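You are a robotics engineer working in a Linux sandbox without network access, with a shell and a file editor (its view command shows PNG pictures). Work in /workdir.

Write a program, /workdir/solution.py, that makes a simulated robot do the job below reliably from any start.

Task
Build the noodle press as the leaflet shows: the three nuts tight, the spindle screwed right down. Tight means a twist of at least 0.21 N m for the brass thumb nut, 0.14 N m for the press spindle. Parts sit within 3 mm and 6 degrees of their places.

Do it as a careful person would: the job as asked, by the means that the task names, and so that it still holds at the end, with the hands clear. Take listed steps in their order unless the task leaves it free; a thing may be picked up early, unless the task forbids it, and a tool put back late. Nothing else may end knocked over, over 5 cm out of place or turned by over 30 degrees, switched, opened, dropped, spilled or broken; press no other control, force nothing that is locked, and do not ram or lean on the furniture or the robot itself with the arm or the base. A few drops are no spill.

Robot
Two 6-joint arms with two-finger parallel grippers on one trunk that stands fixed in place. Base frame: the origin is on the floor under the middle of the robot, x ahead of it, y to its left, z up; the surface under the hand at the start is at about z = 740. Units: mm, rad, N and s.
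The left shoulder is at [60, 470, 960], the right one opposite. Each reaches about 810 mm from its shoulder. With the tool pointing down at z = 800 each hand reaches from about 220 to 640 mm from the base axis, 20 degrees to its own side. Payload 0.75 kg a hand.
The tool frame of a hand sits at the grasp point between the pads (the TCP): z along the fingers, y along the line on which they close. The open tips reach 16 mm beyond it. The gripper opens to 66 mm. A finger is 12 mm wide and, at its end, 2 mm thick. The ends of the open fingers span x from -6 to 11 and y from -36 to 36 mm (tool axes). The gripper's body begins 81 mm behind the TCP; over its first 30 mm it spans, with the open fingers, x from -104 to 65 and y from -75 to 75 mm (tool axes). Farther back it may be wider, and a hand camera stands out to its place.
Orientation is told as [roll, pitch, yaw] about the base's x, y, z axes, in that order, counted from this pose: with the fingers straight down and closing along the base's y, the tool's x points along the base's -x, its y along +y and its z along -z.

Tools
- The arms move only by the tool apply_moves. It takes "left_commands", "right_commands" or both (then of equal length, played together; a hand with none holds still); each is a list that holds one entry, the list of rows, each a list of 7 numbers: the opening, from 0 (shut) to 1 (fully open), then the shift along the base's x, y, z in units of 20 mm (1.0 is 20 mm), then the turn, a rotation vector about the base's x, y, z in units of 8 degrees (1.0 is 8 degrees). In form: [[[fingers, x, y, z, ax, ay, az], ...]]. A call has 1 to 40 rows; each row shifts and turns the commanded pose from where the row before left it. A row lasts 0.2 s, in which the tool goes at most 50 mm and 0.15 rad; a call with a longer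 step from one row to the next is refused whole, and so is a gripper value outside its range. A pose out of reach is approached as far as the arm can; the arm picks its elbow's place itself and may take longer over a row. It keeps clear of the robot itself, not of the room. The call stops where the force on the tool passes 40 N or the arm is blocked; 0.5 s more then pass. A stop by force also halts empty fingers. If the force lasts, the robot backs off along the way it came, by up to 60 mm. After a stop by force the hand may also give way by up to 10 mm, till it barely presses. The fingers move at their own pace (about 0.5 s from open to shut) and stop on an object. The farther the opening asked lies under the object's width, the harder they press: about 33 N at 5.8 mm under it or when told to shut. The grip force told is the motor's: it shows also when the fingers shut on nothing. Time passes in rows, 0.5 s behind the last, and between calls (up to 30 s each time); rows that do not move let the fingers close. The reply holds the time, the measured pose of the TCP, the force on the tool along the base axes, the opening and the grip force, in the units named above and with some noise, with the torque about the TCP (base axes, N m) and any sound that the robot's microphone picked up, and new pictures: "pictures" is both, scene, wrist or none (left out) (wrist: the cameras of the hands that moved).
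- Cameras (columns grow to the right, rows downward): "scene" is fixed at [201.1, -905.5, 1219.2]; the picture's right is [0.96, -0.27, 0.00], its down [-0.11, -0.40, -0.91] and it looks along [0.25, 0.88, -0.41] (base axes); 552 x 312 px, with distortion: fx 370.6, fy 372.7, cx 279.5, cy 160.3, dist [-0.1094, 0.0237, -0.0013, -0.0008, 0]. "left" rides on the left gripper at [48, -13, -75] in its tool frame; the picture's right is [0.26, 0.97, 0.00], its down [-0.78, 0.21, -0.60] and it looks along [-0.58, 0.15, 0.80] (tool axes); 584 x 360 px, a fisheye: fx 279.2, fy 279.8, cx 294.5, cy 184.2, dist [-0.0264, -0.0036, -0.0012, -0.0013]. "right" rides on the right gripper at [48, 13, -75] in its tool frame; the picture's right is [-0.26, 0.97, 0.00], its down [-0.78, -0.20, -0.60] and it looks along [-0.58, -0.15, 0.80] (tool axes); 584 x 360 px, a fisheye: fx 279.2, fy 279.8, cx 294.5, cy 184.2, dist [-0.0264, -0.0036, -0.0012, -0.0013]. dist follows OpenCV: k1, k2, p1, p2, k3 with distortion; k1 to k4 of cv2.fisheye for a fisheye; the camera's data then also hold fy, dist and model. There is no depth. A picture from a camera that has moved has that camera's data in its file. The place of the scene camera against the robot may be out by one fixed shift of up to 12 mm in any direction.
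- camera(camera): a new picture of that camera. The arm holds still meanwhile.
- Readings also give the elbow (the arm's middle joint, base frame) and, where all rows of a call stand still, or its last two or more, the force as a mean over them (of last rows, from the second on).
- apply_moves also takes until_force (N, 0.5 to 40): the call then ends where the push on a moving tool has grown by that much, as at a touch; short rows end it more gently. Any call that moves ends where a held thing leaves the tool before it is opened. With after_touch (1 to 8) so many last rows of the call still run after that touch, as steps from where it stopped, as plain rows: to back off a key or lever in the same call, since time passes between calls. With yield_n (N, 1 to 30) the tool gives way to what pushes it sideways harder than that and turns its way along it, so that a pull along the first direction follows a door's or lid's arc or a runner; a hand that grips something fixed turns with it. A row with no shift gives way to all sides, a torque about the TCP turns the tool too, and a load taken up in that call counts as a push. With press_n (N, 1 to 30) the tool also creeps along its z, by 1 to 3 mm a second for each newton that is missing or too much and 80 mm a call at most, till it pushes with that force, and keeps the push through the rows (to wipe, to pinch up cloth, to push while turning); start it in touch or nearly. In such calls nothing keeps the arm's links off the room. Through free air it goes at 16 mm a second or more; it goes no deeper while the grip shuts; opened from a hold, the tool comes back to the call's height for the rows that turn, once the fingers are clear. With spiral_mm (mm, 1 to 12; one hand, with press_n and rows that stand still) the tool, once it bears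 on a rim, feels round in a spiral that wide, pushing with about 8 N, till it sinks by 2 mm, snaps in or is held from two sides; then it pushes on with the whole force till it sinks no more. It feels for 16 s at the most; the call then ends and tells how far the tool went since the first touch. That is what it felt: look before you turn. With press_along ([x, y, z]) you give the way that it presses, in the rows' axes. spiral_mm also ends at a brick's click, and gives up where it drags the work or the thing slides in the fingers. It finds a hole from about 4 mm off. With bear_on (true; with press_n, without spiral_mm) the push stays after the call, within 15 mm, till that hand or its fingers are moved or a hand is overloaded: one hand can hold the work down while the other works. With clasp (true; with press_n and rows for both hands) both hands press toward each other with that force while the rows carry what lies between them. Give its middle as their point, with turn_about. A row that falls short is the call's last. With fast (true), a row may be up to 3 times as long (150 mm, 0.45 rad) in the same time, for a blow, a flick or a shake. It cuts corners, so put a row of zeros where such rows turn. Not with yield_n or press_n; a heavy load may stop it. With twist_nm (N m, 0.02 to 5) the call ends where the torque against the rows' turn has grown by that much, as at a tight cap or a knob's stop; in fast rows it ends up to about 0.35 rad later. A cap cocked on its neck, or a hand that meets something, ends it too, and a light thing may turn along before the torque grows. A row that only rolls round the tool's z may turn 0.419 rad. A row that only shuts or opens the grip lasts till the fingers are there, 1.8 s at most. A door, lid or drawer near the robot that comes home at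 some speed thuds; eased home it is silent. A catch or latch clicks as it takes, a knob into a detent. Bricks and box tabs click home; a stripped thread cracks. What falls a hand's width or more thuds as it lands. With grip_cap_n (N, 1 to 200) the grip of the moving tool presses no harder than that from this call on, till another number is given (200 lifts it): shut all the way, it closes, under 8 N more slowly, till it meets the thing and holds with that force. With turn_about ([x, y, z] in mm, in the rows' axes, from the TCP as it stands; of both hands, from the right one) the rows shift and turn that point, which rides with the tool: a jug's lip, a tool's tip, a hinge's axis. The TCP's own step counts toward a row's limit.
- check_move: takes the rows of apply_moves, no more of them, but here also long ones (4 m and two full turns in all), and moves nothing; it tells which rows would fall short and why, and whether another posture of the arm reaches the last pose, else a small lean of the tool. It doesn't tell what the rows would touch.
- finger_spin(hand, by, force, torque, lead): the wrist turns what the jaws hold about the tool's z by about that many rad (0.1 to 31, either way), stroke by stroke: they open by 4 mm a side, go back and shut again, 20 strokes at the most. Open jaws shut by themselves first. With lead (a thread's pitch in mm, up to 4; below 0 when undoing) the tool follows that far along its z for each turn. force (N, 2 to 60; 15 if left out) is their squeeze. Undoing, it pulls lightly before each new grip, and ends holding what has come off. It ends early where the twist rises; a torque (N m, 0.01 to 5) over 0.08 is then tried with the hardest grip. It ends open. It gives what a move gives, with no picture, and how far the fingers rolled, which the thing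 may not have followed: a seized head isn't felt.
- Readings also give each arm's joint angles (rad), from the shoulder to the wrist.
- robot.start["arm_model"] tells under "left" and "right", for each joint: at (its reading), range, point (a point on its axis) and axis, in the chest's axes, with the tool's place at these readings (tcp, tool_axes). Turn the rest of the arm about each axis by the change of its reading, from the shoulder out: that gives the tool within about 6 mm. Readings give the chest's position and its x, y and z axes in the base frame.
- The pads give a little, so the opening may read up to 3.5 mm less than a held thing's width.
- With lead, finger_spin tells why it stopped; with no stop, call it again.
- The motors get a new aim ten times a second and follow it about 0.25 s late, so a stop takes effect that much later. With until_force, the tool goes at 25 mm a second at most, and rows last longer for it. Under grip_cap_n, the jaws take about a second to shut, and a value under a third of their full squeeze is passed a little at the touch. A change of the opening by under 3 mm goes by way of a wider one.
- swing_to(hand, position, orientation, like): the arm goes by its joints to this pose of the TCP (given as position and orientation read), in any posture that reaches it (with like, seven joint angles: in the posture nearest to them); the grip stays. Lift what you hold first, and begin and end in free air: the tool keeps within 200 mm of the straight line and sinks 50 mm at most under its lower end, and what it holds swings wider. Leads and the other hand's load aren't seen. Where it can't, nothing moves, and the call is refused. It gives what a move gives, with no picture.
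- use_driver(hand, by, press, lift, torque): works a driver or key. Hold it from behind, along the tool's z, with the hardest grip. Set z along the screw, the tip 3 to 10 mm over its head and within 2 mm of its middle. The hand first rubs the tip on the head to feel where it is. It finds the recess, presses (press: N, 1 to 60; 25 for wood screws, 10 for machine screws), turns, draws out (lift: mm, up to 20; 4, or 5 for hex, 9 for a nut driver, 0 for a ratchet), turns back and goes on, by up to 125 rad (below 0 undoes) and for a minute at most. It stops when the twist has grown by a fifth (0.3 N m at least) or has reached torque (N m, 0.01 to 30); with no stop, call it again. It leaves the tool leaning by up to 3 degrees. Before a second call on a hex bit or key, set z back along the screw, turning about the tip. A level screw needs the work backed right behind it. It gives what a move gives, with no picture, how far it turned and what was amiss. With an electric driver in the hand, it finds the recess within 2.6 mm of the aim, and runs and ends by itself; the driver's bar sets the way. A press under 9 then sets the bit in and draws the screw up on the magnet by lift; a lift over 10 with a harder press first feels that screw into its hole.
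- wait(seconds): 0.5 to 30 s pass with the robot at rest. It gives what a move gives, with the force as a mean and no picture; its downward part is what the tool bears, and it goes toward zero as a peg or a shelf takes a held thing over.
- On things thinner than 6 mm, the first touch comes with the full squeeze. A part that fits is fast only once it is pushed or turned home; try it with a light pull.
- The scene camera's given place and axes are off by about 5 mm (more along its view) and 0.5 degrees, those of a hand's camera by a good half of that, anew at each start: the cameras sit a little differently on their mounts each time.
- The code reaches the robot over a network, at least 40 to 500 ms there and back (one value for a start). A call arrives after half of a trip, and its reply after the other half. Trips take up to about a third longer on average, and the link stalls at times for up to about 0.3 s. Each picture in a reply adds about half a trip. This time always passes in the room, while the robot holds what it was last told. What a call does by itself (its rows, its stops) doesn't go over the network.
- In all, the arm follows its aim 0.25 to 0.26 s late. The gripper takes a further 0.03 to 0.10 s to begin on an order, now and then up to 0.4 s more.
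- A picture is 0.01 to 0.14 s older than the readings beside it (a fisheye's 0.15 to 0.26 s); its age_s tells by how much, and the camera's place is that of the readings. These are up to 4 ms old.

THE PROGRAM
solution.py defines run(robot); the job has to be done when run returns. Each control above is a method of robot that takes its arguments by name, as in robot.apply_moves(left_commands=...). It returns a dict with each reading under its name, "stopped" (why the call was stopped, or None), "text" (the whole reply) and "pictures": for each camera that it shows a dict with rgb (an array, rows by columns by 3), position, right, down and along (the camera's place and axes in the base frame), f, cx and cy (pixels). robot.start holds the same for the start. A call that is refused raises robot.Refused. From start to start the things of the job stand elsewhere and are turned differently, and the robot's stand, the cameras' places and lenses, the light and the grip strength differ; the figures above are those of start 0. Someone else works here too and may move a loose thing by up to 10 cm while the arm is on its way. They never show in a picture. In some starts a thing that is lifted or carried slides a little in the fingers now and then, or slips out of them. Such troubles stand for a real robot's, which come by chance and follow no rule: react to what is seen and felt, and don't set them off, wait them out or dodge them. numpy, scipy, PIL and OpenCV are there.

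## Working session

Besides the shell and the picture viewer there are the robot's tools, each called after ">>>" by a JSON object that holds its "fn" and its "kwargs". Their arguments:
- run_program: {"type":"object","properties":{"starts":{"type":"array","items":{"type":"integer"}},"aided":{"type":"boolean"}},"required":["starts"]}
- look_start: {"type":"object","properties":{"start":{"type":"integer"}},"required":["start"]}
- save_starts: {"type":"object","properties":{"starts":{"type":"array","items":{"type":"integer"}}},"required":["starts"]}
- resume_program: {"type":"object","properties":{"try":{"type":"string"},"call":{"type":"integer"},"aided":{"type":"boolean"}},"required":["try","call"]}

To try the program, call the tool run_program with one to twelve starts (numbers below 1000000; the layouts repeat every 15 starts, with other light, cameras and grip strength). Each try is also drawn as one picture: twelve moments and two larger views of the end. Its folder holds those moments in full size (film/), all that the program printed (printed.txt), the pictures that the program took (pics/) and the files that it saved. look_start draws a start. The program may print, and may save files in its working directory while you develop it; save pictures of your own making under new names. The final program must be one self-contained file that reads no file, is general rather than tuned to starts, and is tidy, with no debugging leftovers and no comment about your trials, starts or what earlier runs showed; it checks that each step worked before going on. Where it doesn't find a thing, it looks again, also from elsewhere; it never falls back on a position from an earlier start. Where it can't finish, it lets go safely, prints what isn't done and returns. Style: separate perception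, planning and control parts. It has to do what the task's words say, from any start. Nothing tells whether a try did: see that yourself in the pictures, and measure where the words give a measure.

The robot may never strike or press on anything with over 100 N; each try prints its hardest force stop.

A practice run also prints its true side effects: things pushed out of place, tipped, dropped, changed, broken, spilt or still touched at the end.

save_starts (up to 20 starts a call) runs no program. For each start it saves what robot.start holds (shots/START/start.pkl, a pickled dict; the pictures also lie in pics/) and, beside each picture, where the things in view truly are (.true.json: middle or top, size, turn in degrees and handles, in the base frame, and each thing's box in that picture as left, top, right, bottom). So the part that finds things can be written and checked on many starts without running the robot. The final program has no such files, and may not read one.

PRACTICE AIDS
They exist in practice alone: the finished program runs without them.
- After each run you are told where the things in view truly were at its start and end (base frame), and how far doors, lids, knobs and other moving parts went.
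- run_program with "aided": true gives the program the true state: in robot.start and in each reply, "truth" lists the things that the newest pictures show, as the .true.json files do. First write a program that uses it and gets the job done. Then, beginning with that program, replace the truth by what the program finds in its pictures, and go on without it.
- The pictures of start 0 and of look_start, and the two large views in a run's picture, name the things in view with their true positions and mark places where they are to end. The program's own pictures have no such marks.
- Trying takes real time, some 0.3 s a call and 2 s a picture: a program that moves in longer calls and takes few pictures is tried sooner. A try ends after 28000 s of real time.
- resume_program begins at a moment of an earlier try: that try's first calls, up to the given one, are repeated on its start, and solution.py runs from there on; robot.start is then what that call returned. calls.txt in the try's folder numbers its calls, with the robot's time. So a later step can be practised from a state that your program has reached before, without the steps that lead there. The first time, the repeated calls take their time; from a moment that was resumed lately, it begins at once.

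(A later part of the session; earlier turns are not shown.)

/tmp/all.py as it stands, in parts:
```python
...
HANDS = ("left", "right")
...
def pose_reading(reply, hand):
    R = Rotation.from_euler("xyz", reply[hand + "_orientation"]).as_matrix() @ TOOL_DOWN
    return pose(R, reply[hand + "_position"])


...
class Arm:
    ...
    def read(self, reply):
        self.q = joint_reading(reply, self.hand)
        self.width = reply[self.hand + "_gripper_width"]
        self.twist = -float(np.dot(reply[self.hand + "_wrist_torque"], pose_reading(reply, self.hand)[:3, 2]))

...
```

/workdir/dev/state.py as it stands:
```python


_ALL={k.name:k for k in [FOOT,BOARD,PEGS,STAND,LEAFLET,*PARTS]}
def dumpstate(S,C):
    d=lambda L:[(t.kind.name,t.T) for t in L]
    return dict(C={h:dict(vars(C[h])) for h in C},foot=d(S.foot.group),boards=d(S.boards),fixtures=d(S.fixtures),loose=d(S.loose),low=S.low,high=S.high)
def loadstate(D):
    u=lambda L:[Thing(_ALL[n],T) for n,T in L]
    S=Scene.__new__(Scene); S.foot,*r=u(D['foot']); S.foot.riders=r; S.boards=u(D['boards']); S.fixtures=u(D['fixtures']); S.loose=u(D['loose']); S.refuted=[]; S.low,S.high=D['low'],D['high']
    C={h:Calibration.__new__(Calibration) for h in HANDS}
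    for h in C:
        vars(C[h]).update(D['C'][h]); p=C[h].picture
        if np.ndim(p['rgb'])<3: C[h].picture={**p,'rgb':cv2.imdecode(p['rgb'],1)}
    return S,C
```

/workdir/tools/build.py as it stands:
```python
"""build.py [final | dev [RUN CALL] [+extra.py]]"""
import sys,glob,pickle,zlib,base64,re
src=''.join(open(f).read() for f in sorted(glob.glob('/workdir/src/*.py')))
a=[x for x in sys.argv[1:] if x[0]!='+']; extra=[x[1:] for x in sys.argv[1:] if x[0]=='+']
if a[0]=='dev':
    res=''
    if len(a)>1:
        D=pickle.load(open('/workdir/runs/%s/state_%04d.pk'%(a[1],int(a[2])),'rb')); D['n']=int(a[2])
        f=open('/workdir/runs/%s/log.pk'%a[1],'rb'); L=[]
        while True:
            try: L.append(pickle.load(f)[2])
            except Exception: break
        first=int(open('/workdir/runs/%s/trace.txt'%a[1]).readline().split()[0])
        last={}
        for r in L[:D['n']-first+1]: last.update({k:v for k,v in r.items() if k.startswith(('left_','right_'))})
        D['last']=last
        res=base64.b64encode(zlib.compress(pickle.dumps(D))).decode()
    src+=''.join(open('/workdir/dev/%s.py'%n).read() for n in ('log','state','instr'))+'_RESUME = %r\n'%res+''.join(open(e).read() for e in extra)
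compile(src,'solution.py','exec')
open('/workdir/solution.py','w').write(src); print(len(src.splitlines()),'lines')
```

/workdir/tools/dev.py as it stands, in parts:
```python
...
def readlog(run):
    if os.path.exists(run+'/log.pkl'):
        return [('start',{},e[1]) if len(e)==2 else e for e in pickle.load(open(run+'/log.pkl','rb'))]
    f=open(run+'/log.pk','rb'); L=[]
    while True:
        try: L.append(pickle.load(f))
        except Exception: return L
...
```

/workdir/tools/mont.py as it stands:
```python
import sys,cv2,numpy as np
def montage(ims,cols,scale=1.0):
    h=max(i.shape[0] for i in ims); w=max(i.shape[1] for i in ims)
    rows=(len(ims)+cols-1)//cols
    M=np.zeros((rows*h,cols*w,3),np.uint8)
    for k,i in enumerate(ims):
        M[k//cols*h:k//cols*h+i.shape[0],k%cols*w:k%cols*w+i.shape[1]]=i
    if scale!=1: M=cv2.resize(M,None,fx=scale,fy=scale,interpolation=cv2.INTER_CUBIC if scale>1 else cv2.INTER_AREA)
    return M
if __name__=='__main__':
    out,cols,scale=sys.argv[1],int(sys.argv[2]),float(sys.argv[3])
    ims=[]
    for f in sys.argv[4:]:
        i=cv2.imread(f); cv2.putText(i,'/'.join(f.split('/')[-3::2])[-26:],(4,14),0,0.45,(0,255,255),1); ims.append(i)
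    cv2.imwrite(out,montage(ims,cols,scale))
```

```bash
cd /workdir && export OPENBLAS_NUM_THREADS=1 && cat > /tmp/n.py <<'E'
exec(open('/workdir/tools/dev.py').read())
for run in ['026_start121','024_start125','024_start130']:
    L=readlog('/workdir/runs/'+run)
    # an idle arm's torque about its tool axis: pure reading noise
    v={h:[] for h in HANDS}
    for n,(name,k,r) in enumerate(L):
        if name!='apply_moves': continue
        for h in HANDS:
            if h+'_commands' not in k and h+'_wrist_torque' in r:
                v[h].append(np.dot(r[h+'_wrist_torque'],pose_reading(r,h)[:3,2]))
    print(run,{h:(len(x),round(float(np.median(abs(np.diff(x))))/0.954,3)) for h,x in v.items() if len(x)>5})
L=readlog('/workdir/runs/026_start121')
for n in (55,56,57,58): print(L[n][0],L[n][2]['text'][:900],'\n')
E
python /tmp/n.py
```

```text
026_start121 {'left': (262, 0.021), 'right': (73, 0.022)}
024_start125 {'left': (546, 0.02), 'right': (94, 0.022)}
024_start130 {'left': (397, 0.021), 'right': (266, 0.021)}
apply_moves time_s: 1109.4
left_position: [328.3, 416.7, 1029.3]
left_orientation: [0.012, -0.01, -0.192]
left_contact_force: [-0.4, -0.6, 0.4]
left_mean force: [-0.07, -0.24, 0.11]
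left_wrist_torque: [-0.01, 0.0, 0.03]
left_gripper_width: 42.0
left_grasp_force: 0.0
left_joint angles: [0.206, -0.281, 0.0, 1.972, -0.012, 1.443, 0.014]
left_elbow: [34.1, 475.0, 1265.0]
right_position: [315.3, -41.4, 894.5]
right_orientation: [0.042, 0.014, -2.758]
right_contact_force: [2.8, 1.3, 0.0]
right_mean force: [3.02, 1.86, 0.03]
right_wrist_torque: [0.1, -0.07, 0.35]
right_gripper_width: 28.0
right_grasp_force: 23.7
right_joint angles: [1.051, 0.578, 0.0, 1.278, -0.044, 1.3, -2.463]
right_elbow: [166.0, -283.8, 1178.8]
right joints allow a turn about the tool's z of: [5.411, -0.524]
chest position: [0.1, 0.0, 960.0]
chest axes: [[1.0, 0.0, -0.0001], [0.0, 1.0, -0.0001], [0.0001, 0.0001, 1.0]] 

apply_moves time_s: 1110.8
left_position: [328.3, 416.7, 1029.3]
left_orientation: [0.012, -0.01, -0.192]
left_contact_force: [0.8, -0.9, 0.1]
left_mean force: [-0.31, -0.05, 0.34]
left_wrist_torque: [-0.01, 0.02, 0.0]
left_gripper_width: 42.0
left_grasp_force: 0.1
left_joint angles: [0.206, -0.281, 0.0, 1.972, -0.012, 1.443, 0.014]
left_elbow: [34.1, 475.0, 1265.0]
right_position: [315.7, -41.3, 894.7]
right_orientation: [0.04, 0.017, -2.804]
right_contact_force: [2.2, 2.6, -0.2]
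right_mean force: [2.9, 2.0, 0.01]
right_wrist_torque: [0.01, -0.04, 0.31]
right_gripper_width: 28.0
right_grasp_force: 23.8
right_joint angles: [1.051, 0.578, 0.0, 1.278, -0.044, 1.299, -2.417]
right_elbow: [166.0, -283.8, 1178.8]
right joints allow a turn about the tool's z of: [5.411, -0.524]
chest position: [0.1, 0.0, 960.0]
chest axes: [[1.0, 0.0, -0.0001], [0.0, 1.0, -0.0001], [0.0001, 0.0001, 1.0]] 

apply_moves time_s: 1112.1
left_position: [328.3, 416.7, 1029.3]
left_orientation: [0.012, -0.01, -0.192]
left_contact_force: [-0.5, -0.5, -0.4]
left_mean force: [-0.03, -0.06, -0.02]
left_wrist_torque: [-0.01, 0.01, -0.01]
left_gripper_width: 42.0
left_grasp_force: 0.1
left_joint angles: [0.206, -0.281, 0.0, 1.972, -0.012, 1.443, 0.014]
left_elbow: [34.1, 475.0, 1265.0]
right_position: [316.2, -41.3, 894.7]
right_orientation: [0.038, 0.019, -2.845]
right_contact_force: [3.8, 4.8, 0.5]
right_mean force: [4.0, 3.21, -0.05]
right_wrist_torque: [-0.08, -0.05, 0.27]
right_gripper_width: 28.0
right_grasp_force: 24.1
right_joint angles: [1.049, 0.578, 0.0, 1.278, -0.044, 1.297, -2.377]
right_elbow: [167.1, -285.0, 1178.8]
right joints allow a turn about the tool's z of: [5.411, -0.698]
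chest position: [0.1, 0.0, 960.0]
chest axes: [[1.0, 0.0, -0.0001], [0.0, 1.0, -0.0001], [0.0001, 0.0001, 1.0]] 

apply_moves time_s: 1113.5
left_position: [328.3, 416.7, 1029.3]
left_orientation: [0.012, -0.01, -0.192]
left_contact_force: [0.3, 0.9, -0.8]
left_mean force: [-0.08, 0.25, -0.02]
left_wrist_torque: [0.0, 0.02, -0.01]
left_gripper_width: 42.0
left_grasp_force: 0.0
left_joint angles: [0.206, -0.281, 0.0, 1.972, -0.012, 1.443, 0.014]
left_elbow: [34.1, 475.0, 1265.0]
right_position: [316.7, -41.3, 894.7]
right_orientation: [0.037, 0.023, -2.894]
right_contact_force: [3.6, 4.1, 0.5]
right_mean force: [4.44, 4.09, -0.21]
right_wrist_torque: [-0.04, -0.06, 0.19]
right_gripper_width: 27.6
right_grasp_force: 23.6
right_joint angles: [1.047, 0.578, 0.0, 1.278, -0.044, 1.295, -2.33]
right_elbow: [167.1, -285.0, 1178.8]
right joints allow a turn about the tool's z of: [5.236, -0.698]
chest position: [0.1, 0.0, 960.0]
chest axes: [[1.0, 0.0, -0.0001], [0.0, 1.0, -0.0001], [0.0001, 0.0001, 1.0]] 
```

```bash
cd /workdir && export OPENBLAS_NUM_THREADS=1 && python tools/mock.py 12 3 0 2>&1 | tail -2; python tools/build.py final; cp -r src bak/src_027; cp solution.py bak/solution_027.py; diff bak/solution_025.py solution.py; grep -c "open(\|truth\|pickle" solution.py; md5sum solution.py
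```

```text
The noodle press is built.
sim 1064 s, 480 calls, cpu 41
2499 lines
1824c1824
<     def rebase(self, limp=False):
---
>     def rebase(self):
1827c1827
<         self.command = forward(self.hand, self.q if limp else self.q - sag(self.q))[2]
---
>         self.command = forward(self.hand, self.q - sag(self.q))[2]
1946c1946
<         self.rebase(limp=True)
---
>         self.rebase()
2004c2004
<                 arm.rebase(limp="now the measured one" in stopped)
---
>                 arm.rebase()
0
021e30c540a2a970697be8a8e0fcec70  solution.py
```

>>> {"fn": "run_program", "kwargs": {"starts": [147,148,149,150,151,152,153,154,155,156,157,158], "aided": false}}

```text
start 147: the program ran to its end; ended at 1585 s after 727 calls; force stops 0; side effects: none; picture: runs/027_start147/film.png
truly, at the start (base frame, mm): iron press foot middle [528.0, -91.0, 814.0], turned -95.0 degrees; catch dish middle [316.0, -452.0, 761.0], turned -83.0 degrees; long steel sleeve middle [436.0, 198.0, 780.0], turned 162.0 degrees; short black sleeve middle [353.0, -4.0, 749.0], turned 180.0 degrees; long steel sleeve middle [314.0, -78.0, 770.0], turned -122.0 degrees; short black sleeve middle [366.0, 124.0, 772.0], turned -72.0 degrees; long steel sleeve middle [382.0, -86.0, 770.0], turned -32.0 degrees; short black sleeve middle [316.0, 289.0, 772.0], turned -138.0 degrees; red cup holder middle [623.0, 260.0, 754.0], turned -58.0 degrees; brass noodle cup middle [345.0, -330.0, 775.0], turned -52.0 degrees; piston middle [301.0, 139.0, 781.0], turned -2.0 degrees; blue bridge middle [518.0, -385.0, 762.0], turned 170.0 degrees; brass thumb nut middle [590.0, 96.0, 757.0], turned 63.0 degrees; brass thumb nut middle [521.0, 132.0, 757.0], turned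 -10.0 degrees; brass thumb nut middle [450.0, 67.0, 757.0], turned -90.0 degrees; press spindle middle [518.0, -276.0, 782.0], turned -90.0 degrees
truly, at the end (base frame, mm): iron press foot middle [359.0, -96.0, 814.0], turned -169.0 degrees; catch dish middle [358.0, -95.0, 764.0], turned 57.0 degrees; long steel sleeve middle [412.0, -51.0, 783.0], turned -172.0 degrees; short black sleeve middle [371.0, -165.0, 843.0], turned 48.0 degrees; long steel sleeve middle [293.0, -73.0, 783.0], turned -155.0 degrees; short black sleeve middle [292.0, -74.0, 843.0], turned -82.0 degrees; long steel sleeve middle [371.0, -165.0, 783.0], turned -36.0 degrees; short black sleeve middle [412.0, -50.0, 843.0], turned -19.0 degrees; red cup holder middle [372.0, -84.0, 817.0], turned -49.0 degrees; brass noodle cup middle [359.0, -95.0, 818.0], turned 2.0 degrees; piston middle [360.0, -95.0, 828.0], turned 26.0 degrees; blue bridge middle [372.0, -85.0, 878.0], turned -50.0 degrees; brass thumb nut middle [412.0, -51.0, 883.0], turned 29.0 degrees; brass thumb nut middle [292.0, -73.0, 883.0], turned -43.0 degrees; brass thumb nut middle [371.0, -165.0, 883.0], turned -100.0 degrees; press spindle middle [358.0, -96.0, 894.0], turned -48.0 degrees
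The right hand has set a long steel sleeve aside.
The right hand has set a long steel sleeve aside.
The right hand has set a short black sleeve aside.
Setback: the catch dish does not sit in its place
The right hand has put a long steel sleeve in its place.
The right hand has put a long steel sleeve in its place.
The left hand has put a long steel sleeve in its place.
The left hand has put a red cup holder in its place.
The right hand has put a brass cup in its place.
The right hand has put a piston in its place.
The right hand has put a short black sleeve in its place.
The left hand has put a short black sleeve in its place.
The left hand has put a short black sleeve in its place.
The right hand has put a blue bridge in its place.
The left hand has put a brass thumb nut in its place.
The left hand has put a brass thumb nut in its place.
The right hand has put a brass thumb nut in its place.
A brass thumb nut is home, tightened with 0.33 N m.
A brass thumb nut is home, tightened with 0.33 N m.
A brass thumb nut is home, tightened with 0.32 N m.
The right hand has put a press spindle in its place.
A press spindle is home, tightened with 0.34 N m.
The noodle press is built.

start 148: the program ran to its end; ended at 1707 s after 731 calls; force stops 0; side effects: none; picture: runs/027_start148/film.png
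truly, at the start (base frame, mm): iron press foot middle [484.0, -105.0, 814.0], turned -84.0 degrees; catch dish middle [417.0, -516.0, 760.0], turned -92.0 degrees; long steel sleeve middle [385.0, 347.0, 770.0], turned -61.0 degrees; short black sleeve middle [398.0, 249.0, 772.0], turned -22.0 degrees; long steel sleeve middle [333.0, 18.0, 770.0], turned -104.0 degrees; short black sleeve middle [290.0, -47.0, 762.0], turned -86.0 degrees; long steel sleeve middle [308.0, 282.0, 780.0], turned 104.0 degrees; short black sleeve middle [408.0, 287.0, 772.0], turned -26.0 degrees; red cup holder middle [536.0, 246.0, 754.0], turned 58.0 degrees; brass noodle cup middle [362.0, -274.0, 775.0], turned 48.0 degrees; piston middle [320.0, -161.0, 771.0], turned -108.0 degrees; blue bridge middle [636.0, -432.0, 760.0], turned -133.0 degrees; brass thumb nut middle [545.0, 114.0, 757.0], turned 53.0 degrees; brass thumb nut middle [525.0, 46.0, 757.0], turned 152.0 degrees; brass thumb nut middle [454.0, 90.0, 757.0], turned 77.0 degrees; press spindle middle [560.0, -264.0, 782.0], turned 98.0 degrees
truly, at the end (base frame, mm): iron press foot middle [363.0, -82.0, 814.0], turned -28.0 degrees; catch dish middle [363.0, -81.0, 764.0], turned 4.0 degrees; long steel sleeve middle [395.0, -20.0, 783.0], turned -126.0 degrees; short black sleeve middle [396.0, -21.0, 843.0], turned -173.0 degrees; long steel sleeve middle [293.0, -85.0, 783.0], turned -110.0 degrees; short black sleeve middle [292.0, -86.0, 843.0], turned -85.0 degrees; long steel sleeve middle [400.0, -141.0, 783.0], turned 58.0 degrees; short black sleeve middle [401.0, -142.0, 843.0], turned -40.0 degrees; red cup holder middle [371.0, -67.0, 817.0], turned -28.0 degrees; brass noodle cup middle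 [363.0, -82.0, 818.0], turned 73.0 degrees; piston middle [362.0, -82.0, 828.0], turned -71.0 degrees; blue bridge middle [373.0, -97.0, 878.0], turned -148.0 degrees; brass thumb nut middle [293.0, -85.0, 883.0], turned 32.0 degrees; brass thumb nut middle [400.0, -141.0, 883.0], turned -115.0 degrees; brass thumb nut middle [395.0, -20.0, 883.0], turned 39.0 degrees; press spindle middle [363.0, -82.0, 894.0], turned 154.0 degrees
The right hand has set a piston aside.
The right hand has set a short black sleeve aside.
The right hand has set a long steel sleeve aside.
The right hand has put a catch dish in its place.
The right hand has put a long steel sleeve in its place.
The left hand has put a long steel sleeve in its place.
The left hand has set a long steel sleeve aside.
The right hand has put a long steel sleeve in its place.
The left hand has put a red cup holder in its place.
The right hand has put a brass cup in its place.
The right hand has put a piston in its place.
The right hand has put a short black sleeve in its place.
The left hand has put a short black sleeve in its place.
The left hand has set a short black sleeve aside.
The right hand has put a short black sleeve in its place.
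The right hand has put a blue bridge in its place.
The left hand has put a brass thumb nut in its place.
The left hand has put a brass thumb nut in its place.
The right hand has put a brass thumb nut in its place.
A brass thumb nut is home, tightened with 0.36 N m.
A brass thumb nut is home, tightened with 0.34 N m.
A brass thumb nut is home, tightened with 0.37 N m.
The right hand has put a press spindle in its place.
A press spindle is home, tightened with 0.42 N m.
The noodle press is built.

start 149: the program ran to its end; ended at 1512 s after 708 calls; force stops 0; side effects: none; picture: runs/027_start149/film.png
truly, at the start (base frame, mm): iron press foot middle [493.0, -99.0, 814.0], turned 89.0 degrees; catch dish middle [359.0, -420.0, 761.0], turned 103.0 degrees; long steel sleeve middle [628.0, 170.0, 770.0], turned 26.0 degrees; short black sleeve middle [423.0, 325.0, 762.0], turned 149.0 degrees; long steel sleeve middle [358.0, -36.0, 770.0], turned 15.0 degrees; short black sleeve middle [302.0, -23.0, 762.0], turned -110.0 degrees; long steel sleeve middle [299.0, 175.0, 780.0], turned -67.0 degrees; short black sleeve middle [490.0, 55.0, 772.0], turned -121.0 degrees; red cup holder middle [530.0, 217.0, 754.0], turned -90.0 degrees; brass noodle cup middle [338.0, -254.0, 775.0], turned -5.0 degrees; piston middle [320.0, 38.0, 781.0], turned 168.0 degrees; blue bridge middle [517.0, -452.0, 762.0], turned -83.0 degrees; brass thumb nut middle [599.0, 115.0, 757.0], turned -81.0 degrees; brass thumb nut middle [486.0, 111.0, 757.0], turned -1.0 degrees; brass thumb nut middle [443.0, 72.0, 757.0], turned -90.0 degrees; press spindle middle [473.0, -280.0, 782.0], turned 120.0 degrees
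truly, at the end (base frame, mm): iron press foot middle [361.0, -93.0, 814.0], turned 76.0 degrees; catch dish middle [361.0, -92.0, 764.0], turned 85.0 degrees; long steel sleeve middle [410.0, -43.0, 783.0], turned 9.0 degrees; short black sleeve middle [380.0, -161.0, 843.0], turned 80.0 degrees; long steel sleeve middle [293.0, -77.0, 783.0], turned 0.0 degrees; short black sleeve middle [293.0, -77.0, 843.0], turned -106.0 degrees; long steel sleeve middle [381.0, -160.0, 783.0], turned 30.0 degrees; short black sleeve middle [410.0, -43.0, 843.0], turned -132.0 degrees; red cup holder middle [374.0, -81.0, 817.0], turned -44.0 degrees; brass noodle cup middle [361.0, -93.0, 818.0], turned 46.0 degrees; piston middle [362.0, -94.0, 828.0], turned -147.0 degrees; blue bridge middle [344.0, -89.0, 878.0], turned 75.0 degrees; brass thumb nut middle [410.0, -43.0, 883.0], turned -111.0 degrees; brass thumb nut middle [380.0, -161.0, 883.0], turned -60.0 degrees; brass thumb nut middle [293.0, -76.0, 883.0], turned -124.0 degrees; press spindle middle [361.0, -93.0, 894.0], turned 134.0 degrees
The right hand has set a long steel sleeve aside.
The right hand has set a short black sleeve aside.
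The right hand has put a catch dish in its place.
The right hand has put a long steel sleeve in its place.
The left hand has put a long steel sleeve in its place.
The right hand has put a long steel sleeve in its place.
The left hand has put a red cup holder in its place.
The right hand has put a brass cup in its place.
The right hand has put a piston in its place.
The right hand has put a short black sleeve in its place.
The left hand has put a short black sleeve in its place.
The left hand has set a short black sleeve aside.
The right hand has put a short black sleeve in its place.
The right hand has put a blue bridge in its place.
The left hand has put a brass thumb nut in its place.
The left hand has put a brass thumb nut in its place.
The left hand has set a brass thumb nut aside.
The right hand has put a brass thumb nut in its place.
A brass thumb nut is home, tightened with 0.36 N m.
A brass thumb nut is home, tightened with 0.39 N m.
A brass thumb nut is home, tightened with 0.43 N m.
The right hand has put a press spindle in its place.
A press spindle is home, tightened with 0.35 N m.
The noodle press is built.

start 150: the program ran to its end; ended at 1533 s after 744 calls; force stops 0; side effects: none; picture: runs/027_start150/film.png
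truly, at the start (base frame, mm): iron press foot middle [475.0, 5.0, 814.0], turned -89.0 degrees; catch dish middle [375.0, -298.0, 761.0], turned 93.0 degrees; long steel sleeve middle [434.0, 130.0, 780.0], turned -10.0 degrees; short black sleeve middle [311.0, 367.0, 772.0], turned -113.0 degrees; long steel sleeve middle [478.0, 160.0, 780.0], turned 1.0 degrees; short black sleeve middle [318.0, 212.0, 772.0], turned -77.0 degrees; long steel sleeve middle [665.0, 203.0, 749.0], turned 90.0 degrees; short black sleeve middle [535.0, 169.0, 772.0], turned -28.0 degrees; red cup holder middle [542.0, 387.0, 754.0], turned -138.0 degrees; brass noodle cup middle [369.0, -415.0, 773.0], turned 146.0 degrees; piston middle [317.0, 431.0, 776.0], turned -110.0 degrees; blue bridge middle [540.0, -347.0, 762.0], turned -147.0 degrees; brass thumb nut middle [529.0, 260.0, 757.0], turned 90.0 degrees; brass thumb nut middle [458.0, 200.0, 757.0], turned 76.0 degrees; brass thumb nut middle [384.0, 163.0, 757.0], turned 104.0 degrees; press spindle middle [462.0, -161.0, 782.0], turned 161.0 degrees
truly, at the end (base frame, mm): iron press foot middle [370.0, 21.0, 814.0], turned -27.0 degrees; catch dish middle [368.0, 21.0, 764.0], turned -49.0 degrees; long steel sleeve middle [402.0, 83.0, 783.0], turned 57.0 degrees; short black sleeve middle [408.0, -38.0, 843.0], turned 110.0 degrees; long steel sleeve middle [300.0, 17.0, 783.0], turned -48.0 degrees; short black sleeve middle [300.0, 17.0, 843.0], turned -97.0 degrees; long steel sleeve middle [408.0, -38.0, 783.0], turned -162.0 degrees; short black sleeve middle [402.0, 83.0, 843.0], turned -51.0 degrees; red cup holder middle [353.0, 20.0, 817.0], turned 93.0 degrees; brass noodle cup middle [370.0,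 21.0, 818.0], turned -40.0 degrees; piston middle [370.0, 21.0, 828.0], turned 81.0 degrees; blue bridge middle [352.0, 19.0, 878.0], turned 93.0 degrees; brass thumb nut middle [300.0, 17.0, 883.0], turned 42.0 degrees; brass thumb nut middle [402.0, 83.0, 883.0], turned 20.0 degrees; brass thumb nut middle [408.0, -38.0, 883.0], turned -133.0 degrees; press spindle middle [369.0, 20.0, 894.0], turned 127.0 degrees
The right hand has put a catch dish in its place.
The left hand has put a long steel sleeve in its place.
The left hand has put a long steel sleeve in its place.
The left hand has set a long steel sleeve aside.
The left hand has put a long steel sleeve in its place.
The left hand has put a red cup holder in its place.
The right hand has put a brass cup in its place.
The left hand has put a piston in its place.
The left hand has put a short black sleeve in its place.
The left hand has put a short black sleeve in its place.
The left hand has put a short black sleeve in its place.
The right hand has put a blue bridge in its place.
The left hand has put a brass thumb nut in its place.
The left hand has put a brass thumb nut in its place.
The left hand has put a brass thumb nut in its place.
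A brass thumb nut is home, tightened with 0.37 N m.
A brass thumb nut is home, tightened with 0.36 N m.
A brass thumb nut is home, tightened with 0.35 N m.
The right hand has put a press spindle in its place.
A press spindle is home, tightened with 0.62 N m.
The noodle press is built.

start 151: the program ran to its end; ended at 1503 s after 718 calls; force stops 0; side effects: none; picture: runs/027_start151/film.png
truly, at the start (base frame, mm): iron press foot middle [465.0, 0.0, 814.0], turned -90.0 degrees; catch dish middle [339.0, -316.0, 761.0], turned 74.0 degrees; long steel sleeve middle [525.0, 202.0, 780.0], turned 52.0 degrees; short black sleeve middle [343.0, 50.0, 762.0], turned 175.0 degrees; long steel sleeve middle [306.0, 319.0, 780.0], turned -145.0 degrees; short black sleeve middle [288.0, 153.0, 772.0], turned 115.0 degrees; long steel sleeve middle [608.0, 42.0, 770.0], turned -46.0 degrees; short black sleeve middle [305.0, 18.0, 762.0], turned -10.0 degrees; red cup holder middle [528.0, 399.0, 754.0], turned -105.0 degrees; brass noodle cup middle [383.0, -186.0, 775.0], turned -101.0 degrees; piston middle [364.0, 174.0, 781.0], turned -93.0 degrees; blue bridge middle [525.0, -382.0, 762.0], turned -29.0 degrees; brass thumb nut middle [479.0, 190.0, 757.0], turned 152.0 degrees; brass thumb nut middle [464.0, 255.0, 757.0], turned -57.0 degrees; brass thumb nut middle [423.0, 162.0, 757.0], turned 54.0 degrees; press spindle middle [480.0, -169.0, 782.0], turned 21.0 degrees
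truly, at the end (base frame, mm): iron press foot middle [367.0, -26.0, 814.0], turned -157.0 degrees; catch dish middle [368.0, -25.0, 764.0], turned -7.0 degrees; long steel sleeve middle [409.0, 30.0, 783.0], turned 23.0 degrees; short black sleeve middle [297.0, -17.0, 843.0], turned 161.0 degrees; long steel sleeve middle [298.0, -17.0, 783.0], turned -101.0 degrees; short black sleeve middle [394.0, -90.0, 843.0], turned 88.0 degrees; long steel sleeve middle [394.0, -90.0, 783.0], turned -75.0 degrees; short black sleeve middle [410.0, 30.0, 843.0], turned 44.0 degrees; red cup holder middle [374.0, -41.0, 817.0], turned -157.0 degrees; brass noodle cup middle [367.0, -25.0, 818.0], turned -76.0 degrees; piston middle [368.0, -24.0, 828.0], turned -131.0 degrees; blue bridge middle [377.0, -12.0, 878.0], turned -37.0 degrees; brass thumb nut middle [298.0, -17.0, 883.0], turned 116.0 degrees; brass thumb nut middle [394.0, -90.0, 883.0], turned 36.0 degrees; brass thumb nut middle [409.0, 30.0, 883.0], turned 32.0 degrees; press spindle middle [366.0, -26.0, 894.0], turned 21.0 degrees
The left hand has set a short black sleeve aside.
The left hand has set a short black sleeve aside.
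The right hand has put a catch dish in its place.
The left hand has put a long steel sleeve in its place.
The left hand has put a long steel sleeve in its place.
The left hand has set a long steel sleeve aside.
The right hand has put a long steel sleeve in its place.
The left hand has put a red cup holder in its place.
The right hand has put a brass cup in its place.
The left hand has put a piston in its place.
The left hand has put a short black sleeve in its place.
The left hand has put a short black sleeve in its place.
The right hand has put a short black sleeve in its place.
The right hand has put a blue bridge in its place.
The left hand has put a brass thumb nut in its place.
The left hand has put a brass thumb nut in its place.
The left hand has put a brass thumb nut in its place.
A brass thumb nut is home, tightened with 0.39 N m.
A brass thumb nut is home, tightened with 0.34 N m.
A brass thumb nut is home, tightened with 0.34 N m.
The right hand has put a press spindle in its place.
A press spindle is home, tightened with 0.58 N m.
The noodle press is built.

start 152: the program ran to its end; ended at 1771 s after 771 calls; force stops 0; side effects: none; picture: runs/027_start152/film.png
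truly, at the start (base frame, mm): iron press foot middle [415.0, -50.0, 814.0], turned -90.0 degrees; catch dish middle [274.0, -429.0, 761.0], turned -62.0 degrees; long steel sleeve middle [288.0, 184.0, 780.0], turned 116.0 degrees; short black sleeve middle [470.0, 375.0, 762.0], turned 133.0 degrees; long steel sleeve middle [388.0, 200.0, 780.0], turned -79.0 degrees; short black sleeve middle [343.0, 114.0, 772.0], turned -61.0 degrees; long steel sleeve middle [274.0, 356.0, 780.0], turned -56.0 degrees; short black sleeve middle [391.0, 322.0, 772.0], turned 36.0 degrees; red cup holder middle [487.0, 262.0, 754.0], turned -90.0 degrees; brass noodle cup middle [255.0, -245.0, 775.0], turned 28.0 degrees; piston middle [382.0, 389.0, 771.0], turned -134.0 degrees; blue bridge middle [461.0, -364.0, 762.0], turned 17.0 degrees; brass thumb nut middle [562.0, 145.0, 757.0], turned -25.0 degrees; brass thumb nut middle [482.0, 128.0, 757.0], turned -5.0 degrees; brass thumb nut middle [416.0, 152.0, 757.0], turned 3.0 degrees; press spindle middle [504.0, -213.0, 782.0], turned 30.0 degrees
truly, at the end (base frame, mm): iron press foot middle [389.0, -50.0, 814.0], turned -112.0 degrees; catch dish middle [389.0, -49.0, 764.0], turned 77.0 degrees; long steel sleeve middle [333.0, -93.0, 783.0], turned -118.0 degrees; short black sleeve middle [334.0, -93.0, 843.0], turned -177.0 degrees; long steel sleeve middle [379.0, 19.0, 783.0], turned -88.0 degrees; short black sleeve middle [379.0, 19.0, 843.0], turned -61.0 degrees; long steel sleeve middle [454.0, -76.0, 783.0], turned -102.0 degrees; short black sleeve middle [454.0, -76.0, 843.0], turned -11.0 degrees; red cup holder middle [386.0, -32.0, 817.0], turned 8.0 degrees; brass noodle cup middle [389.0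, -49.0, 818.0], turned -5.0 degrees; piston middle [389.0, -50.0, 828.0], turned -15.0 degrees; blue bridge middle [386.0, -32.0, 878.0], turned 8.0 degrees; brass thumb nut middle [334.0, -93.0, 883.0], turned -44.0 degrees; brass thumb nut middle [454.0, -76.0, 883.0], turned -45.0 degrees; brass thumb nut middle [379.0, 19.0, 883.0], turned -105.0 degrees; press spindle middle [389.0, -49.0, 894.0], turned -43.0 degrees
The right hand has put a catch dish in its place.
The left hand has put a long steel sleeve in its place.
The left hand has put a long steel sleeve in its place.
The left hand has set a long steel sleeve aside.
The right hand has put a long steel sleeve in its place.
The left hand has put a red cup holder in its place.
The right hand has put a brass cup in its place.
The left hand has put a piston in its place.
The left hand has put a short black sleeve in its place.
The left hand has put a short black sleeve in its place.
The left hand has set a short black sleeve aside.
The right hand has put a short black sleeve in its place.
The right hand has put a blue bridge in its place.
The left hand has put a brass thumb nut in its place.
The left hand has put a brass thumb nut in its place.
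The left hand has set a brass thumb nut aside.
The right hand has put a brass thumb nut in its place.
A brass thumb nut is home, tightened with 0.33 N m.
A brass thumb nut is home, tightened with 0.32 N m.
A brass thumb nut is home, tightened with 0.27 N m.
Setback: the right arm was stopped in row 10 (right hand): the held thing left the tool; the commanded pose is now the measured one
The right hand has put a press spindle in its place.
A press spindle is home, tightened with 0.46 N m.
The noodle press is built.

start 153: the program ran to its end; ended at 1468 s after 731 calls; force stops 0; side effects: none; picture: runs/027_start153/film.png
truly, at the start (base frame, mm): iron press foot middle [475.0, -14.0, 814.0], turned -91.0 degrees; catch dish middle [362.0, -403.0, 761.0], turned 125.0 degrees; long steel sleeve middle [302.0, 426.0, 770.0], turned -12.0 degrees; short black sleeve middle [370.0, 293.0, 772.0], turned -96.0 degrees; long steel sleeve middle [418.0, 417.0, 770.0], turned 69.0 degrees; short black sleeve middle [295.0, 289.0, 772.0], turned -47.0 degrees; long steel sleeve middle [597.0, 114.0, 770.0], turned -84.0 degrees; short black sleeve middle [615.0, 75.0, 762.0], turned -100.0 degrees; red cup holder middle [539.0, 269.0, 754.0], turned 178.0 degrees; brass noodle cup middle [407.0, -175.0, 775.0], turned 34.0 degrees; piston middle [307.0, 368.0, 781.0], turned 177.0 degrees; blue bridge middle [606.0, -391.0, 762.0], turned -103.0 degrees; brass thumb nut middle [580.0, 167.0, 757.0], turned -90.0 degrees; brass thumb nut middle [521.0, 130.0, 757.0], turned 26.0 degrees; brass thumb nut middle [450.0, 167.0, 757.0], turned -90.0 degrees; press spindle middle [540.0, -172.0, 782.0], turned -90.0 degrees
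truly, at the end (base frame, mm): iron press foot middle [377.0, 32.0, 814.0], turned -33.0 degrees; catch dish middle [375.0, 32.0, 764.0], turned -42.0 degrees; long steel sleeve middle [415.0, 91.0, 783.0], turned -22.0 degrees; short black sleeve middle [415.0, 91.0, 843.0], turned -118.0 degrees; long steel sleeve middle [306.0, 36.0, 783.0], turned 13.0 degrees; short black sleeve middle [306.0, 36.0, 843.0], turned -73.0 degrees; long steel sleeve middle [408.0, -30.0, 783.0], turned -75.0 degrees; short black sleeve middle [408.0, -30.0, 843.0], turned -77.0 degrees; red cup holder middle [359.0, 33.0, 817.0], turned 87.0 degrees; brass noodle cup middle [376.0, 32.0, 818.0], turned 35.0 degrees; piston middle [375.0, 31.0, 828.0], turned -133.0 degrees; blue bridge middle [386.0, 47.0, 878.0], turned -33.0 degrees; brass thumb nut middle [409.0, -30.0, 883.0], turned -106.0 degrees; brass thumb nut middle [415.0, 91.0, 883.0], turned -27.0 degrees; brass thumb nut middle [307.0, 36.0, 883.0], turned -74.0 degrees; press spindle middle [377.0, 32.0, 894.0], turned -12.0 degrees
The right hand has put a catch dish in its place.
The left hand has put a long steel sleeve in its place.
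The left hand has put a long steel sleeve in its place.
The left hand has put a long steel sleeve in its place.
Setback: the red cup holder does not lie as it did
The left hand has put a red cup holder in its place.
The right hand has put a brass cup in its place.
The left hand has put a piston in its place.
The left hand has put a short black sleeve in its place.
The left hand has put a short black sleeve in its place.
The left hand has put a short black sleeve in its place.
The right hand has put a blue bridge in its place.
The left hand has put a brass thumb nut in its place.
The left hand has put a brass thumb nut in its place.
The left hand has put a brass thumb nut in its place.
A brass thumb nut is home, tightened with 0.32 N m.
A brass thumb nut is home, tightened with 0.33 N m.
A brass thumb nut is home, tightened with 0.38 N m.
The right hand has put a press spindle in its place.
A press spindle is home, tightened with 0.68 N m.
The noodle press is built.

start 154: the program ran to its end; ended at 1742 s after 794 calls; force stops 0; side effects: none; picture: runs/027_start154/film.png
truly, at the start (base frame, mm): iron press foot middle [465.0, 0.0, 814.0], turned -90.0 degrees; catch dish middle [386.0, -418.0, 761.0], turned 9.0 degrees; long steel sleeve middle [409.0, 277.0, 780.0], turned -56.0 degrees; short black sleeve middle [301.0, 257.0, 772.0], turned 142.0 degrees; long steel sleeve middle [473.0, 452.0, 749.0], turned 174.0 degrees; short black sleeve middle [360.0, 354.0, 772.0], turned -47.0 degrees; long steel sleeve middle [301.0, 415.0, 770.0], turned -60.0 degrees; short black sleeve middle [314.0, 330.0, 772.0], turned -169.0 degrees; red cup holder middle [554.0, 323.0, 754.0], turned -6.0 degrees; brass noodle cup middle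 [322.0, -216.0, 775.0], turned -144.0 degrees; piston middle [312.0, 33.0, 771.0], turned 69.0 degrees; blue bridge middle [559.0, -381.0, 762.0], turned -73.0 degrees; brass thumb nut middle [610.0, 131.0, 750.0], turned -150.0 degrees; brass thumb nut middle [518.0, 209.0, 757.0], turned 145.0 degrees; brass thumb nut middle [439.0, 135.0, 757.0], turned 83.0 degrees; press spindle middle [532.0, -152.0, 782.0], turned -68.0 degrees
truly, at the end (base frame, mm): iron press foot middle [365.0, -4.0, 814.0], turned -150.0 degrees; catch dish middle [366.0, -3.0, 764.0], turned -141.0 degrees; long steel sleeve middle [295.0, -3.0, 783.0], turned -102.0 degrees; short black sleeve middle [295.0, -4.0, 843.0], turned 125.0 degrees; long steel sleeve middle [400.0, -65.0, 783.0], turned 131.0 degrees; short black sleeve middle [401.0, 56.0, 843.0], turned -87.0 degrees; short black sleeve middle [400.0, -66.0, 843.0], turned 66.0 degrees; red cup holder middle [348.0, -5.0, 817.0], turned 90.0 degrees; brass noodle cup middle [365.0, -5.0, 818.0], turned -176.0 degrees; piston middle [365.0, -5.0, 828.0], turned 49.0 degrees; blue bridge middle [374.0, -19.0, 878.0], turned -150.0 degrees; brass thumb nut middle [400.0, -65.0, 883.0], turned -87.0 degrees; brass thumb nut middle [295.0, -4.0, 883.0], turned 117.0 degrees; brass thumb nut middle [401.0, 56.0, 883.0], turned -28.0 degrees; press spindle middle [365.0, -4.0, 894.0], turned -76.0 degrees; press parts board middle [441.0, -272.0, 756.0], turned -85.0 degrees
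The left hand has set a piston aside.
The right hand has put a catch dish in its place.
The left hand has put a long steel sleeve in its place.
The left hand has put a long steel sleeve in its place.
The left hand has set a long steel sleeve aside.
The right hand has put a long steel sleeve in its place.
Setback: the left arm was stopped in row 13 (left hand): the held thing left the tool; the commanded pose is now the measured one
The left hand has put a red cup holder in its place.
The right hand has put a brass cup in its place.
The left hand has put a piston in its place.
The left hand has put a short black sleeve in its place.
The left hand has put a short black sleeve in its place.
The left hand has put a short black sleeve in its place.
The right hand has put a blue bridge in its place.
The left hand has put a brass thumb nut in its place.
The left hand has put a brass thumb nut in its place.
The left hand has put a brass thumb nut in its place.
A brass thumb nut is home, tightened with 0.33 N m.
A brass thumb nut is home, tightened with 0.39 N m.
A brass thumb nut is home, tightened with 0.34 N m.
The right hand has put a press spindle in its place.
A press spindle is home, tightened with 0.37 N m.
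The noodle press is built.

start 155: the program ran to its end; ended at 1624 s after 712 calls; force stops 0; side effects: none; picture: runs/027_start155/film.png
truly, at the start (base frame, mm): iron press foot middle [457.0, -188.0, 814.0], turned -88.0 degrees; catch dish middle [384.0, -574.0, 761.0], turned 3.0 degrees; long steel sleeve middle [545.0, 66.0, 780.0], turned 11.0 degrees; short black sleeve middle [414.0, 223.0, 762.0], turned 80.0 degrees; long steel sleeve middle [321.0, 245.0, 749.0], turned -2.0 degrees; short black sleeve middle [326.0, -169.0, 762.0], turned 147.0 degrees; long steel sleeve middle [327.0, -103.0, 770.0], turned 107.0 degrees; short black sleeve middle [608.0, 74.0, 772.0], turned 158.0 degrees; red cup holder middle [518.0, 188.0, 754.0], turned -174.0 degrees; brass noodle cup middle [359.0, -352.0, 775.0], turned 93.0 degrees; piston middle [408.0, -28.0, 781.0], turned 150.0 degrees; blue bridge middle [530.0, -517.0, 762.0], turned -177.0 degrees; brass thumb nut middle [607.0, -125.0, 747.0], turned -168.0 degrees; brass thumb nut middle [527.0, 6.0, 757.0], turned -134.0 degrees; brass thumb nut middle [457.0, 62.0, 757.0], turned 98.0 degrees; press spindle middle [475.0, -392.0, 782.0], turned 108.0 degrees
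truly, at the end (base frame, mm): iron press foot middle [356.0, -161.0, 814.0], turned -70.0 degrees; catch dish middle [357.0, -160.0, 764.0], turned 92.0 degrees; long steel sleeve middle [345.0, -231.0, 783.0], turned -3.0 degrees; short black sleeve middle [344.0, -230.0, 843.0], turned 38.0 degrees; long steel sleeve middle [423.0, -137.0, 783.0], turned 145.0 degrees; short black sleeve middle [302.0, -116.0, 843.0], turned 137.0 degrees; long steel sleeve middle [303.0, -116.0, 783.0], turned 89.0 degrees; short black sleeve middle [423.0, -137.0, 843.0], turned 38.0 degrees; red cup holder middle [372.0, -155.0, 817.0], turned -70.0 degrees; brass noodle cup middle [356.0, -161.0, 818.0], turned -161.0 degrees; piston middle [356.0, -160.0, 828.0], turned 118.0 degrees; blue bridge middle [373.0, -155.0, 878.0], turned -70.0 degrees; brass thumb nut middle [303.0, -116.0, 883.0], turned -145.0 degrees; brass thumb nut middle [422.0, -137.0, 883.0], turned -84.0 degrees; brass thumb nut middle [344.0, -230.0, 883.0], turned 78.0 degrees; press spindle middle [356.0, -161.0, 894.0], turned 121.0 degrees
The right hand has set a short black sleeve aside.
The right hand has set a long steel sleeve aside.
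The right hand has put a catch dish in its place.
The right hand has put a long steel sleeve in its place.
The left hand has set a long steel sleeve aside.
The right hand has put a long steel sleeve in its place.
The left hand has set a long steel sleeve aside.
The right hand has put a long steel sleeve in its place.
The left hand has set a red cup holder aside.
The left hand has put a red cup holder in its place.
The right hand has put a brass cup in its place.
The right hand has put a piston in its place.
The right hand has put a short black sleeve in its place.
The left hand has set a short black sleeve aside.
The right hand has put a short black sleeve in its place.
The left hand has set a short black sleeve aside.
The right hand has put a short black sleeve in its place.
The right hand has put a blue bridge in its place.
The right hand has put a brass thumb nut in its place.
The right hand has put a brass thumb nut in its place.
The right hand has put a brass thumb nut in its place.
A brass thumb nut is home, tightened with 0.37 N m.
A brass thumb nut is home, tightened with 0.33 N m.
A brass thumb nut is home, tightened with 0.35 N m.
The right hand has put a press spindle in its place.
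A press spindle is home, tightened with 0.57 N m.
The noodle press is built.

start 156: the program ran to its end; ended at 1758 s after 744 calls; force stops 0; side effects: none; picture: runs/027_start156/film.png
truly, at the start (base frame, mm): iron press foot middle [438.0, -53.0, 814.0], turned -5.0 degrees; catch dish middle [299.0, -321.0, 761.0], turned -119.0 degrees; long steel sleeve middle [323.0, 206.0, 780.0], turned 107.0 degrees; short black sleeve middle [391.0, 259.0, 772.0], turned -106.0 degrees; long steel sleeve middle [263.0, 156.0, 780.0], turned 84.0 degrees; short black sleeve middle [299.0, 39.0, 762.0], turned 131.0 degrees; long steel sleeve middle [342.0, 352.0, 780.0], turned 176.0 degrees; short black sleeve middle [333.0, 137.0, 772.0], turned -176.0 degrees; red cup holder middle [487.0, 262.0, 754.0], turned -90.0 degrees; brass noodle cup middle [438.0, -293.0, 775.0], turned -136.0 degrees; piston middle [275.0, 100.0, 781.0], turned -17.0 degrees; blue bridge middle [518.0, -453.0, 762.0], turned 154.0 degrees; brass thumb nut middle [516.0, 86.0, 757.0], turned 27.0 degrees; brass thumb nut middle [465.0, 117.0, 757.0], turned -90.0 degrees; brass thumb nut middle [378.0, 149.0, 757.0], turned -110.0 degrees; press spindle middle [523.0, -200.0, 782.0], turned -92.0 degrees
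truly, at the end (base frame, mm): iron press foot middle [308.0, -36.0, 814.0], turned -47.0 degrees; catch dish middle [308.0, -35.0, 764.0], turned 169.0 degrees; long steel sleeve middle [323.0, -105.0, 783.0], turned -11.0 degrees; short black sleeve middle [241.0, -15.0, 843.0], turned -136.0 degrees; long steel sleeve middle [359.0, 11.0, 783.0], turned 41.0 degrees; short black sleeve middle [323.0, -105.0, 843.0], turned 85.0 degrees; long steel sleeve middle [241.0, -16.0, 783.0], turned 133.0 degrees; short black sleeve middle [358.0, 11.0, 843.0], turned -137.0 degrees; red cup holder middle [291.0, -31.0, 817.0], turned 73.0 degrees; brass noodle cup middle [307.0, -35.0, 818.0], turned -117.0 degrees; piston middle [307.0, -36.0, 828.0], turned 146.0 degrees; blue bridge middle [312.0, -53.0, 878.0], turned -167.0 degrees; brass thumb nut middle [323.0, -105.0, 883.0], turned 21.0 degrees; brass thumb nut middle [241.0, -16.0, 883.0], turned -123.0 degrees; brass thumb nut middle [359.0, 11.0, 883.0], turned -104.0 degrees; press spindle middle [308.0, -36.0, 894.0], turned -36.0 degrees
The right hand has set a short black sleeve aside.
The right hand has put a catch dish in its place.
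The left hand has put a long steel sleeve in its place.
The left hand has put a long steel sleeve in its place.
The left hand has put a long steel sleeve in its place.
The left hand has put a red cup holder in its place.
The right hand has put a brass cup in its place.
Setback: the piston does not lie as it did
The left hand has put a piston in its place.
The left hand has put a short black sleeve in its place.
The right hand has put a short black sleeve in its place.
The left hand has put a short black sleeve in its place.
The right hand has put a blue bridge in its place.
The left hand has put a brass thumb nut in its place.
The left hand has put a brass thumb nut in its place.
The left hand has put a brass thumb nut in its place.
A brass thumb nut is home, tightened with 0.33 N m.
A brass thumb nut is home, tightened with 0.33 N m.
A brass thumb nut is home, tightened with 0.38 N m.
The right hand has put a press spindle in its place.
A press spindle is home, tightened with 0.36 N m.
The noodle press is built.

start 157: the program ran to its end; ended at 1713 s after 813 calls; force stops 0; side effects: none; picture: runs/027_start157/film.png
truly, at the start (base frame, mm): iron press foot middle [497.0, -57.0, 814.0], turned -87.0 degrees; catch dish middle [385.0, -351.0, 761.0], turned -176.0 degrees; long steel sleeve middle [358.0, 116.0, 780.0], turned -6.0 degrees; short black sleeve middle [442.0, 111.0, 772.0], turned -95.0 degrees; long steel sleeve middle [351.0, 64.0, 770.0], turned 63.0 degrees; short black sleeve middle [420.0, 52.0, 749.0], turned -177.0 degrees; long steel sleeve middle [351.0, 219.0, 780.0], turned 11.0 degrees; short black sleeve middle [554.0, 112.0, 772.0], turned 129.0 degrees; red cup holder middle [580.0, 290.0, 754.0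], turned 57.0 degrees; brass noodle cup middle [476.0, -226.0, 775.0], turned -62.0 degrees; piston middle [363.0, 383.0, 776.0], turned -36.0 degrees; blue bridge middle [547.0, -387.0, 762.0], turned 94.0 degrees; brass thumb nut middle [639.0, 98.0, 757.0], turned -33.0 degrees; brass thumb nut middle [595.0, 148.0, 757.0], turned -179.0 degrees; brass thumb nut middle [454.0, 179.0, 757.0], turned 170.0 degrees; press spindle middle [649.0, -222.0, 782.0], turned 33.0 degrees
truly, at the end (base frame, mm): iron press foot middle [400.0, -39.0, 814.0], turned -121.0 degrees; catch dish middle [401.0, -38.0, 764.0], turned 119.0 degrees; long steel sleeve middle [339.0, -73.0, 783.0], turned 34.0 degrees; short black sleeve middle [401.0, 31.0, 843.0], turned -87.0 degrees; long steel sleeve middle [402.0, 31.0, 783.0], turned 62.0 degrees; short black sleeve middle [461.0, -75.0, 843.0], turned 49.0 degrees; long steel sleeve middle [460.0, -75.0, 783.0], turned 33.0 degrees; short black sleeve middle [339.0, -73.0, 843.0], turned 113.0 degrees; red cup holder middle [400.0, -22.0, 817.0], turned -1.0 degrees; brass noodle cup middle [400.0, -40.0, 818.0], turned -130.0 degrees; piston middle [400.0, -41.0, 828.0], turned 137.0 degrees; blue bridge middle [384.0, -48.0, 878.0], turned 119.0 degrees; brass thumb nut middle [339.0, -73.0, 883.0], turned 140.0 degrees; brass thumb nut middle [402.0, 31.0, 883.0], turned 155.0 degrees; press spindle middle [400.0, -39.0, 894.0], turned 108.0 degrees; press parts board middle [505.0, -317.0, 756.0], turned -90.0 degrees
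The left hand has set a short black sleeve aside.
The right hand has put a catch dish in its place.
The left hand has put a long steel sleeve in its place.
The left hand has put a long steel sleeve in its place.
The left hand has set a long steel sleeve aside.
The right hand has put a long steel sleeve in its place.
The left hand has put a red cup holder in its place.
The right hand has put a brass cup in its place.
The left hand has put a piston in its place.
The left hand has put a short black sleeve in its place.
The left hand has put a short black sleeve in its place.
Setback: a pose lies out of reach
The left hand has set a short black sleeve aside.
The right hand has put a short black sleeve in its place.
The right hand has put a blue bridge in its place.
The left hand has put a brass thumb nut in its place.
The left hand has put a brass thumb nut in its place.
Setback: the brass thumb nut does not sit in its place
A brass thumb nut is home, tightened with 0.32 N m.
A brass thumb nut is home, tightened with 0.36 N m.
A brass thumb nut is home, tightened with 0.33 N m.
The right hand has put a press spindle in its place.
A press spindle is home, tightened with 1.93 N m.
The noodle press is built.

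start 158: the program ran to its end; ended at 1636 s after 748 calls; force stops 0; side effects: none; picture: runs/027_start158/film.png
truly, at the start (base frame, mm): iron press foot middle [415.0, -50.0, 814.0], turned -90.0 degrees; catch dish middle [299.0, -400.0, 761.0], turned -123.0 degrees; long steel sleeve middle [285.0, 141.0, 780.0], turned 42.0 degrees; short black sleeve middle [341.0, 115.0, 772.0], turned 28.0 degrees; long steel sleeve middle [369.0, 414.0, 770.0], turned 130.0 degrees; short black sleeve middle [415.0, 380.0, 749.0], turned -2.0 degrees; long steel sleeve middle [412.0, 238.0, 780.0], turned -55.0 degrees; short black sleeve middle [596.0, 117.0, 761.0], turned 95.0 degrees; red cup holder middle [531.0, 305.0, 754.0], turned -22.0 degrees; brass noodle cup middle [294.0, -204.0, 775.0], turned 4.0 degrees; piston middle [288.0, 383.0, 776.0], turned 119.0 degrees; blue bridge middle [467.0, -417.0, 762.0], turned -166.0 degrees; brass thumb nut middle [547.0, 41.0, 747.0], turned -42.0 degrees; brass thumb nut middle [465.0, 117.0, 757.0], turned -90.0 degrees; brass thumb nut middle [390.0, 154.0, 757.0], turned 38.0 degrees; press spindle middle [470.0, -214.0, 782.0], turned 103.0 degrees
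truly, at the end (base frame, mm): iron press foot middle [387.0, -39.0, 814.0], turned -115.0 degrees; catch dish middle [388.0, -37.0, 764.0], turned 0.0 degrees; long steel sleeve middle [330.0, -80.0, 783.0], turned 153.0 degrees; short black sleeve middle [382.0, 31.0, 843.0], turned -79.0 degrees; long steel sleeve middle [451.0, -69.0, 783.0], turned 56.0 degrees; short black sleeve middle [330.0, -79.0, 843.0], turned 101.0 degrees; short black sleeve middle [451.0, -68.0, 843.0], turned -134.0 degrees; red cup holder middle [386.0, -22.0, 817.0], turned 5.0 degrees; brass noodle cup middle [388.0, -39.0, 818.0], turned 45.0 degrees; piston middle [388.0, -40.0, 828.0], turned -78.0 degrees; blue bridge middle [373.0, -48.0, 878.0], turned 125.0 degrees; brass thumb nut middle [330.0, -79.0, 883.0], turned -61.0 degrees; brass thumb nut middle [451.0, -69.0, 883.0], turned 86.0 degrees; brass thumb nut middle [381.0, 31.0, 883.0], turned -44.0 degrees; press spindle middle [388.0, -38.0, 894.0], turned 134.0 degrees; press parts board middle [405.0, -317.0, 756.0], turned -90.0 degrees
The right hand has put a catch dish in its place.
The left hand has put a long steel sleeve in its place.
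The left hand has put a long steel sleeve in its place.
The left hand has set a long steel sleeve aside.
The right hand has put a long steel sleeve in its place.
The left hand has put a red cup holder in its place.
The right hand has put a brass cup in its place.
The left hand has put a piston in its place.
The left hand has put a short black sleeve in its place.
The left hand has set a short black sleeve aside.
The right hand has put a short black sleeve in its place.
The left hand has set a short black sleeve aside.
The right hand has put a short black sleeve in its place.
The right hand has put a blue bridge in its place.
The left hand has put a brass thumb nut in its place.
The left hand has put a brass thumb nut in its place.
Setback: the fingers missed the brass thumb nut
The left hand has set a brass thumb nut aside.
The right hand has put a brass thumb nut in its place.
A brass thumb nut is home, tightened with 0.33 N m.
A brass thumb nut is home, tightened with 0.38 N m.
A brass thumb nut is home, tightened with 0.32 N m.
The right hand has put a press spindle in its place.
A press spindle is home, tightened with 0.52 N m.
The noodle press is built.
```

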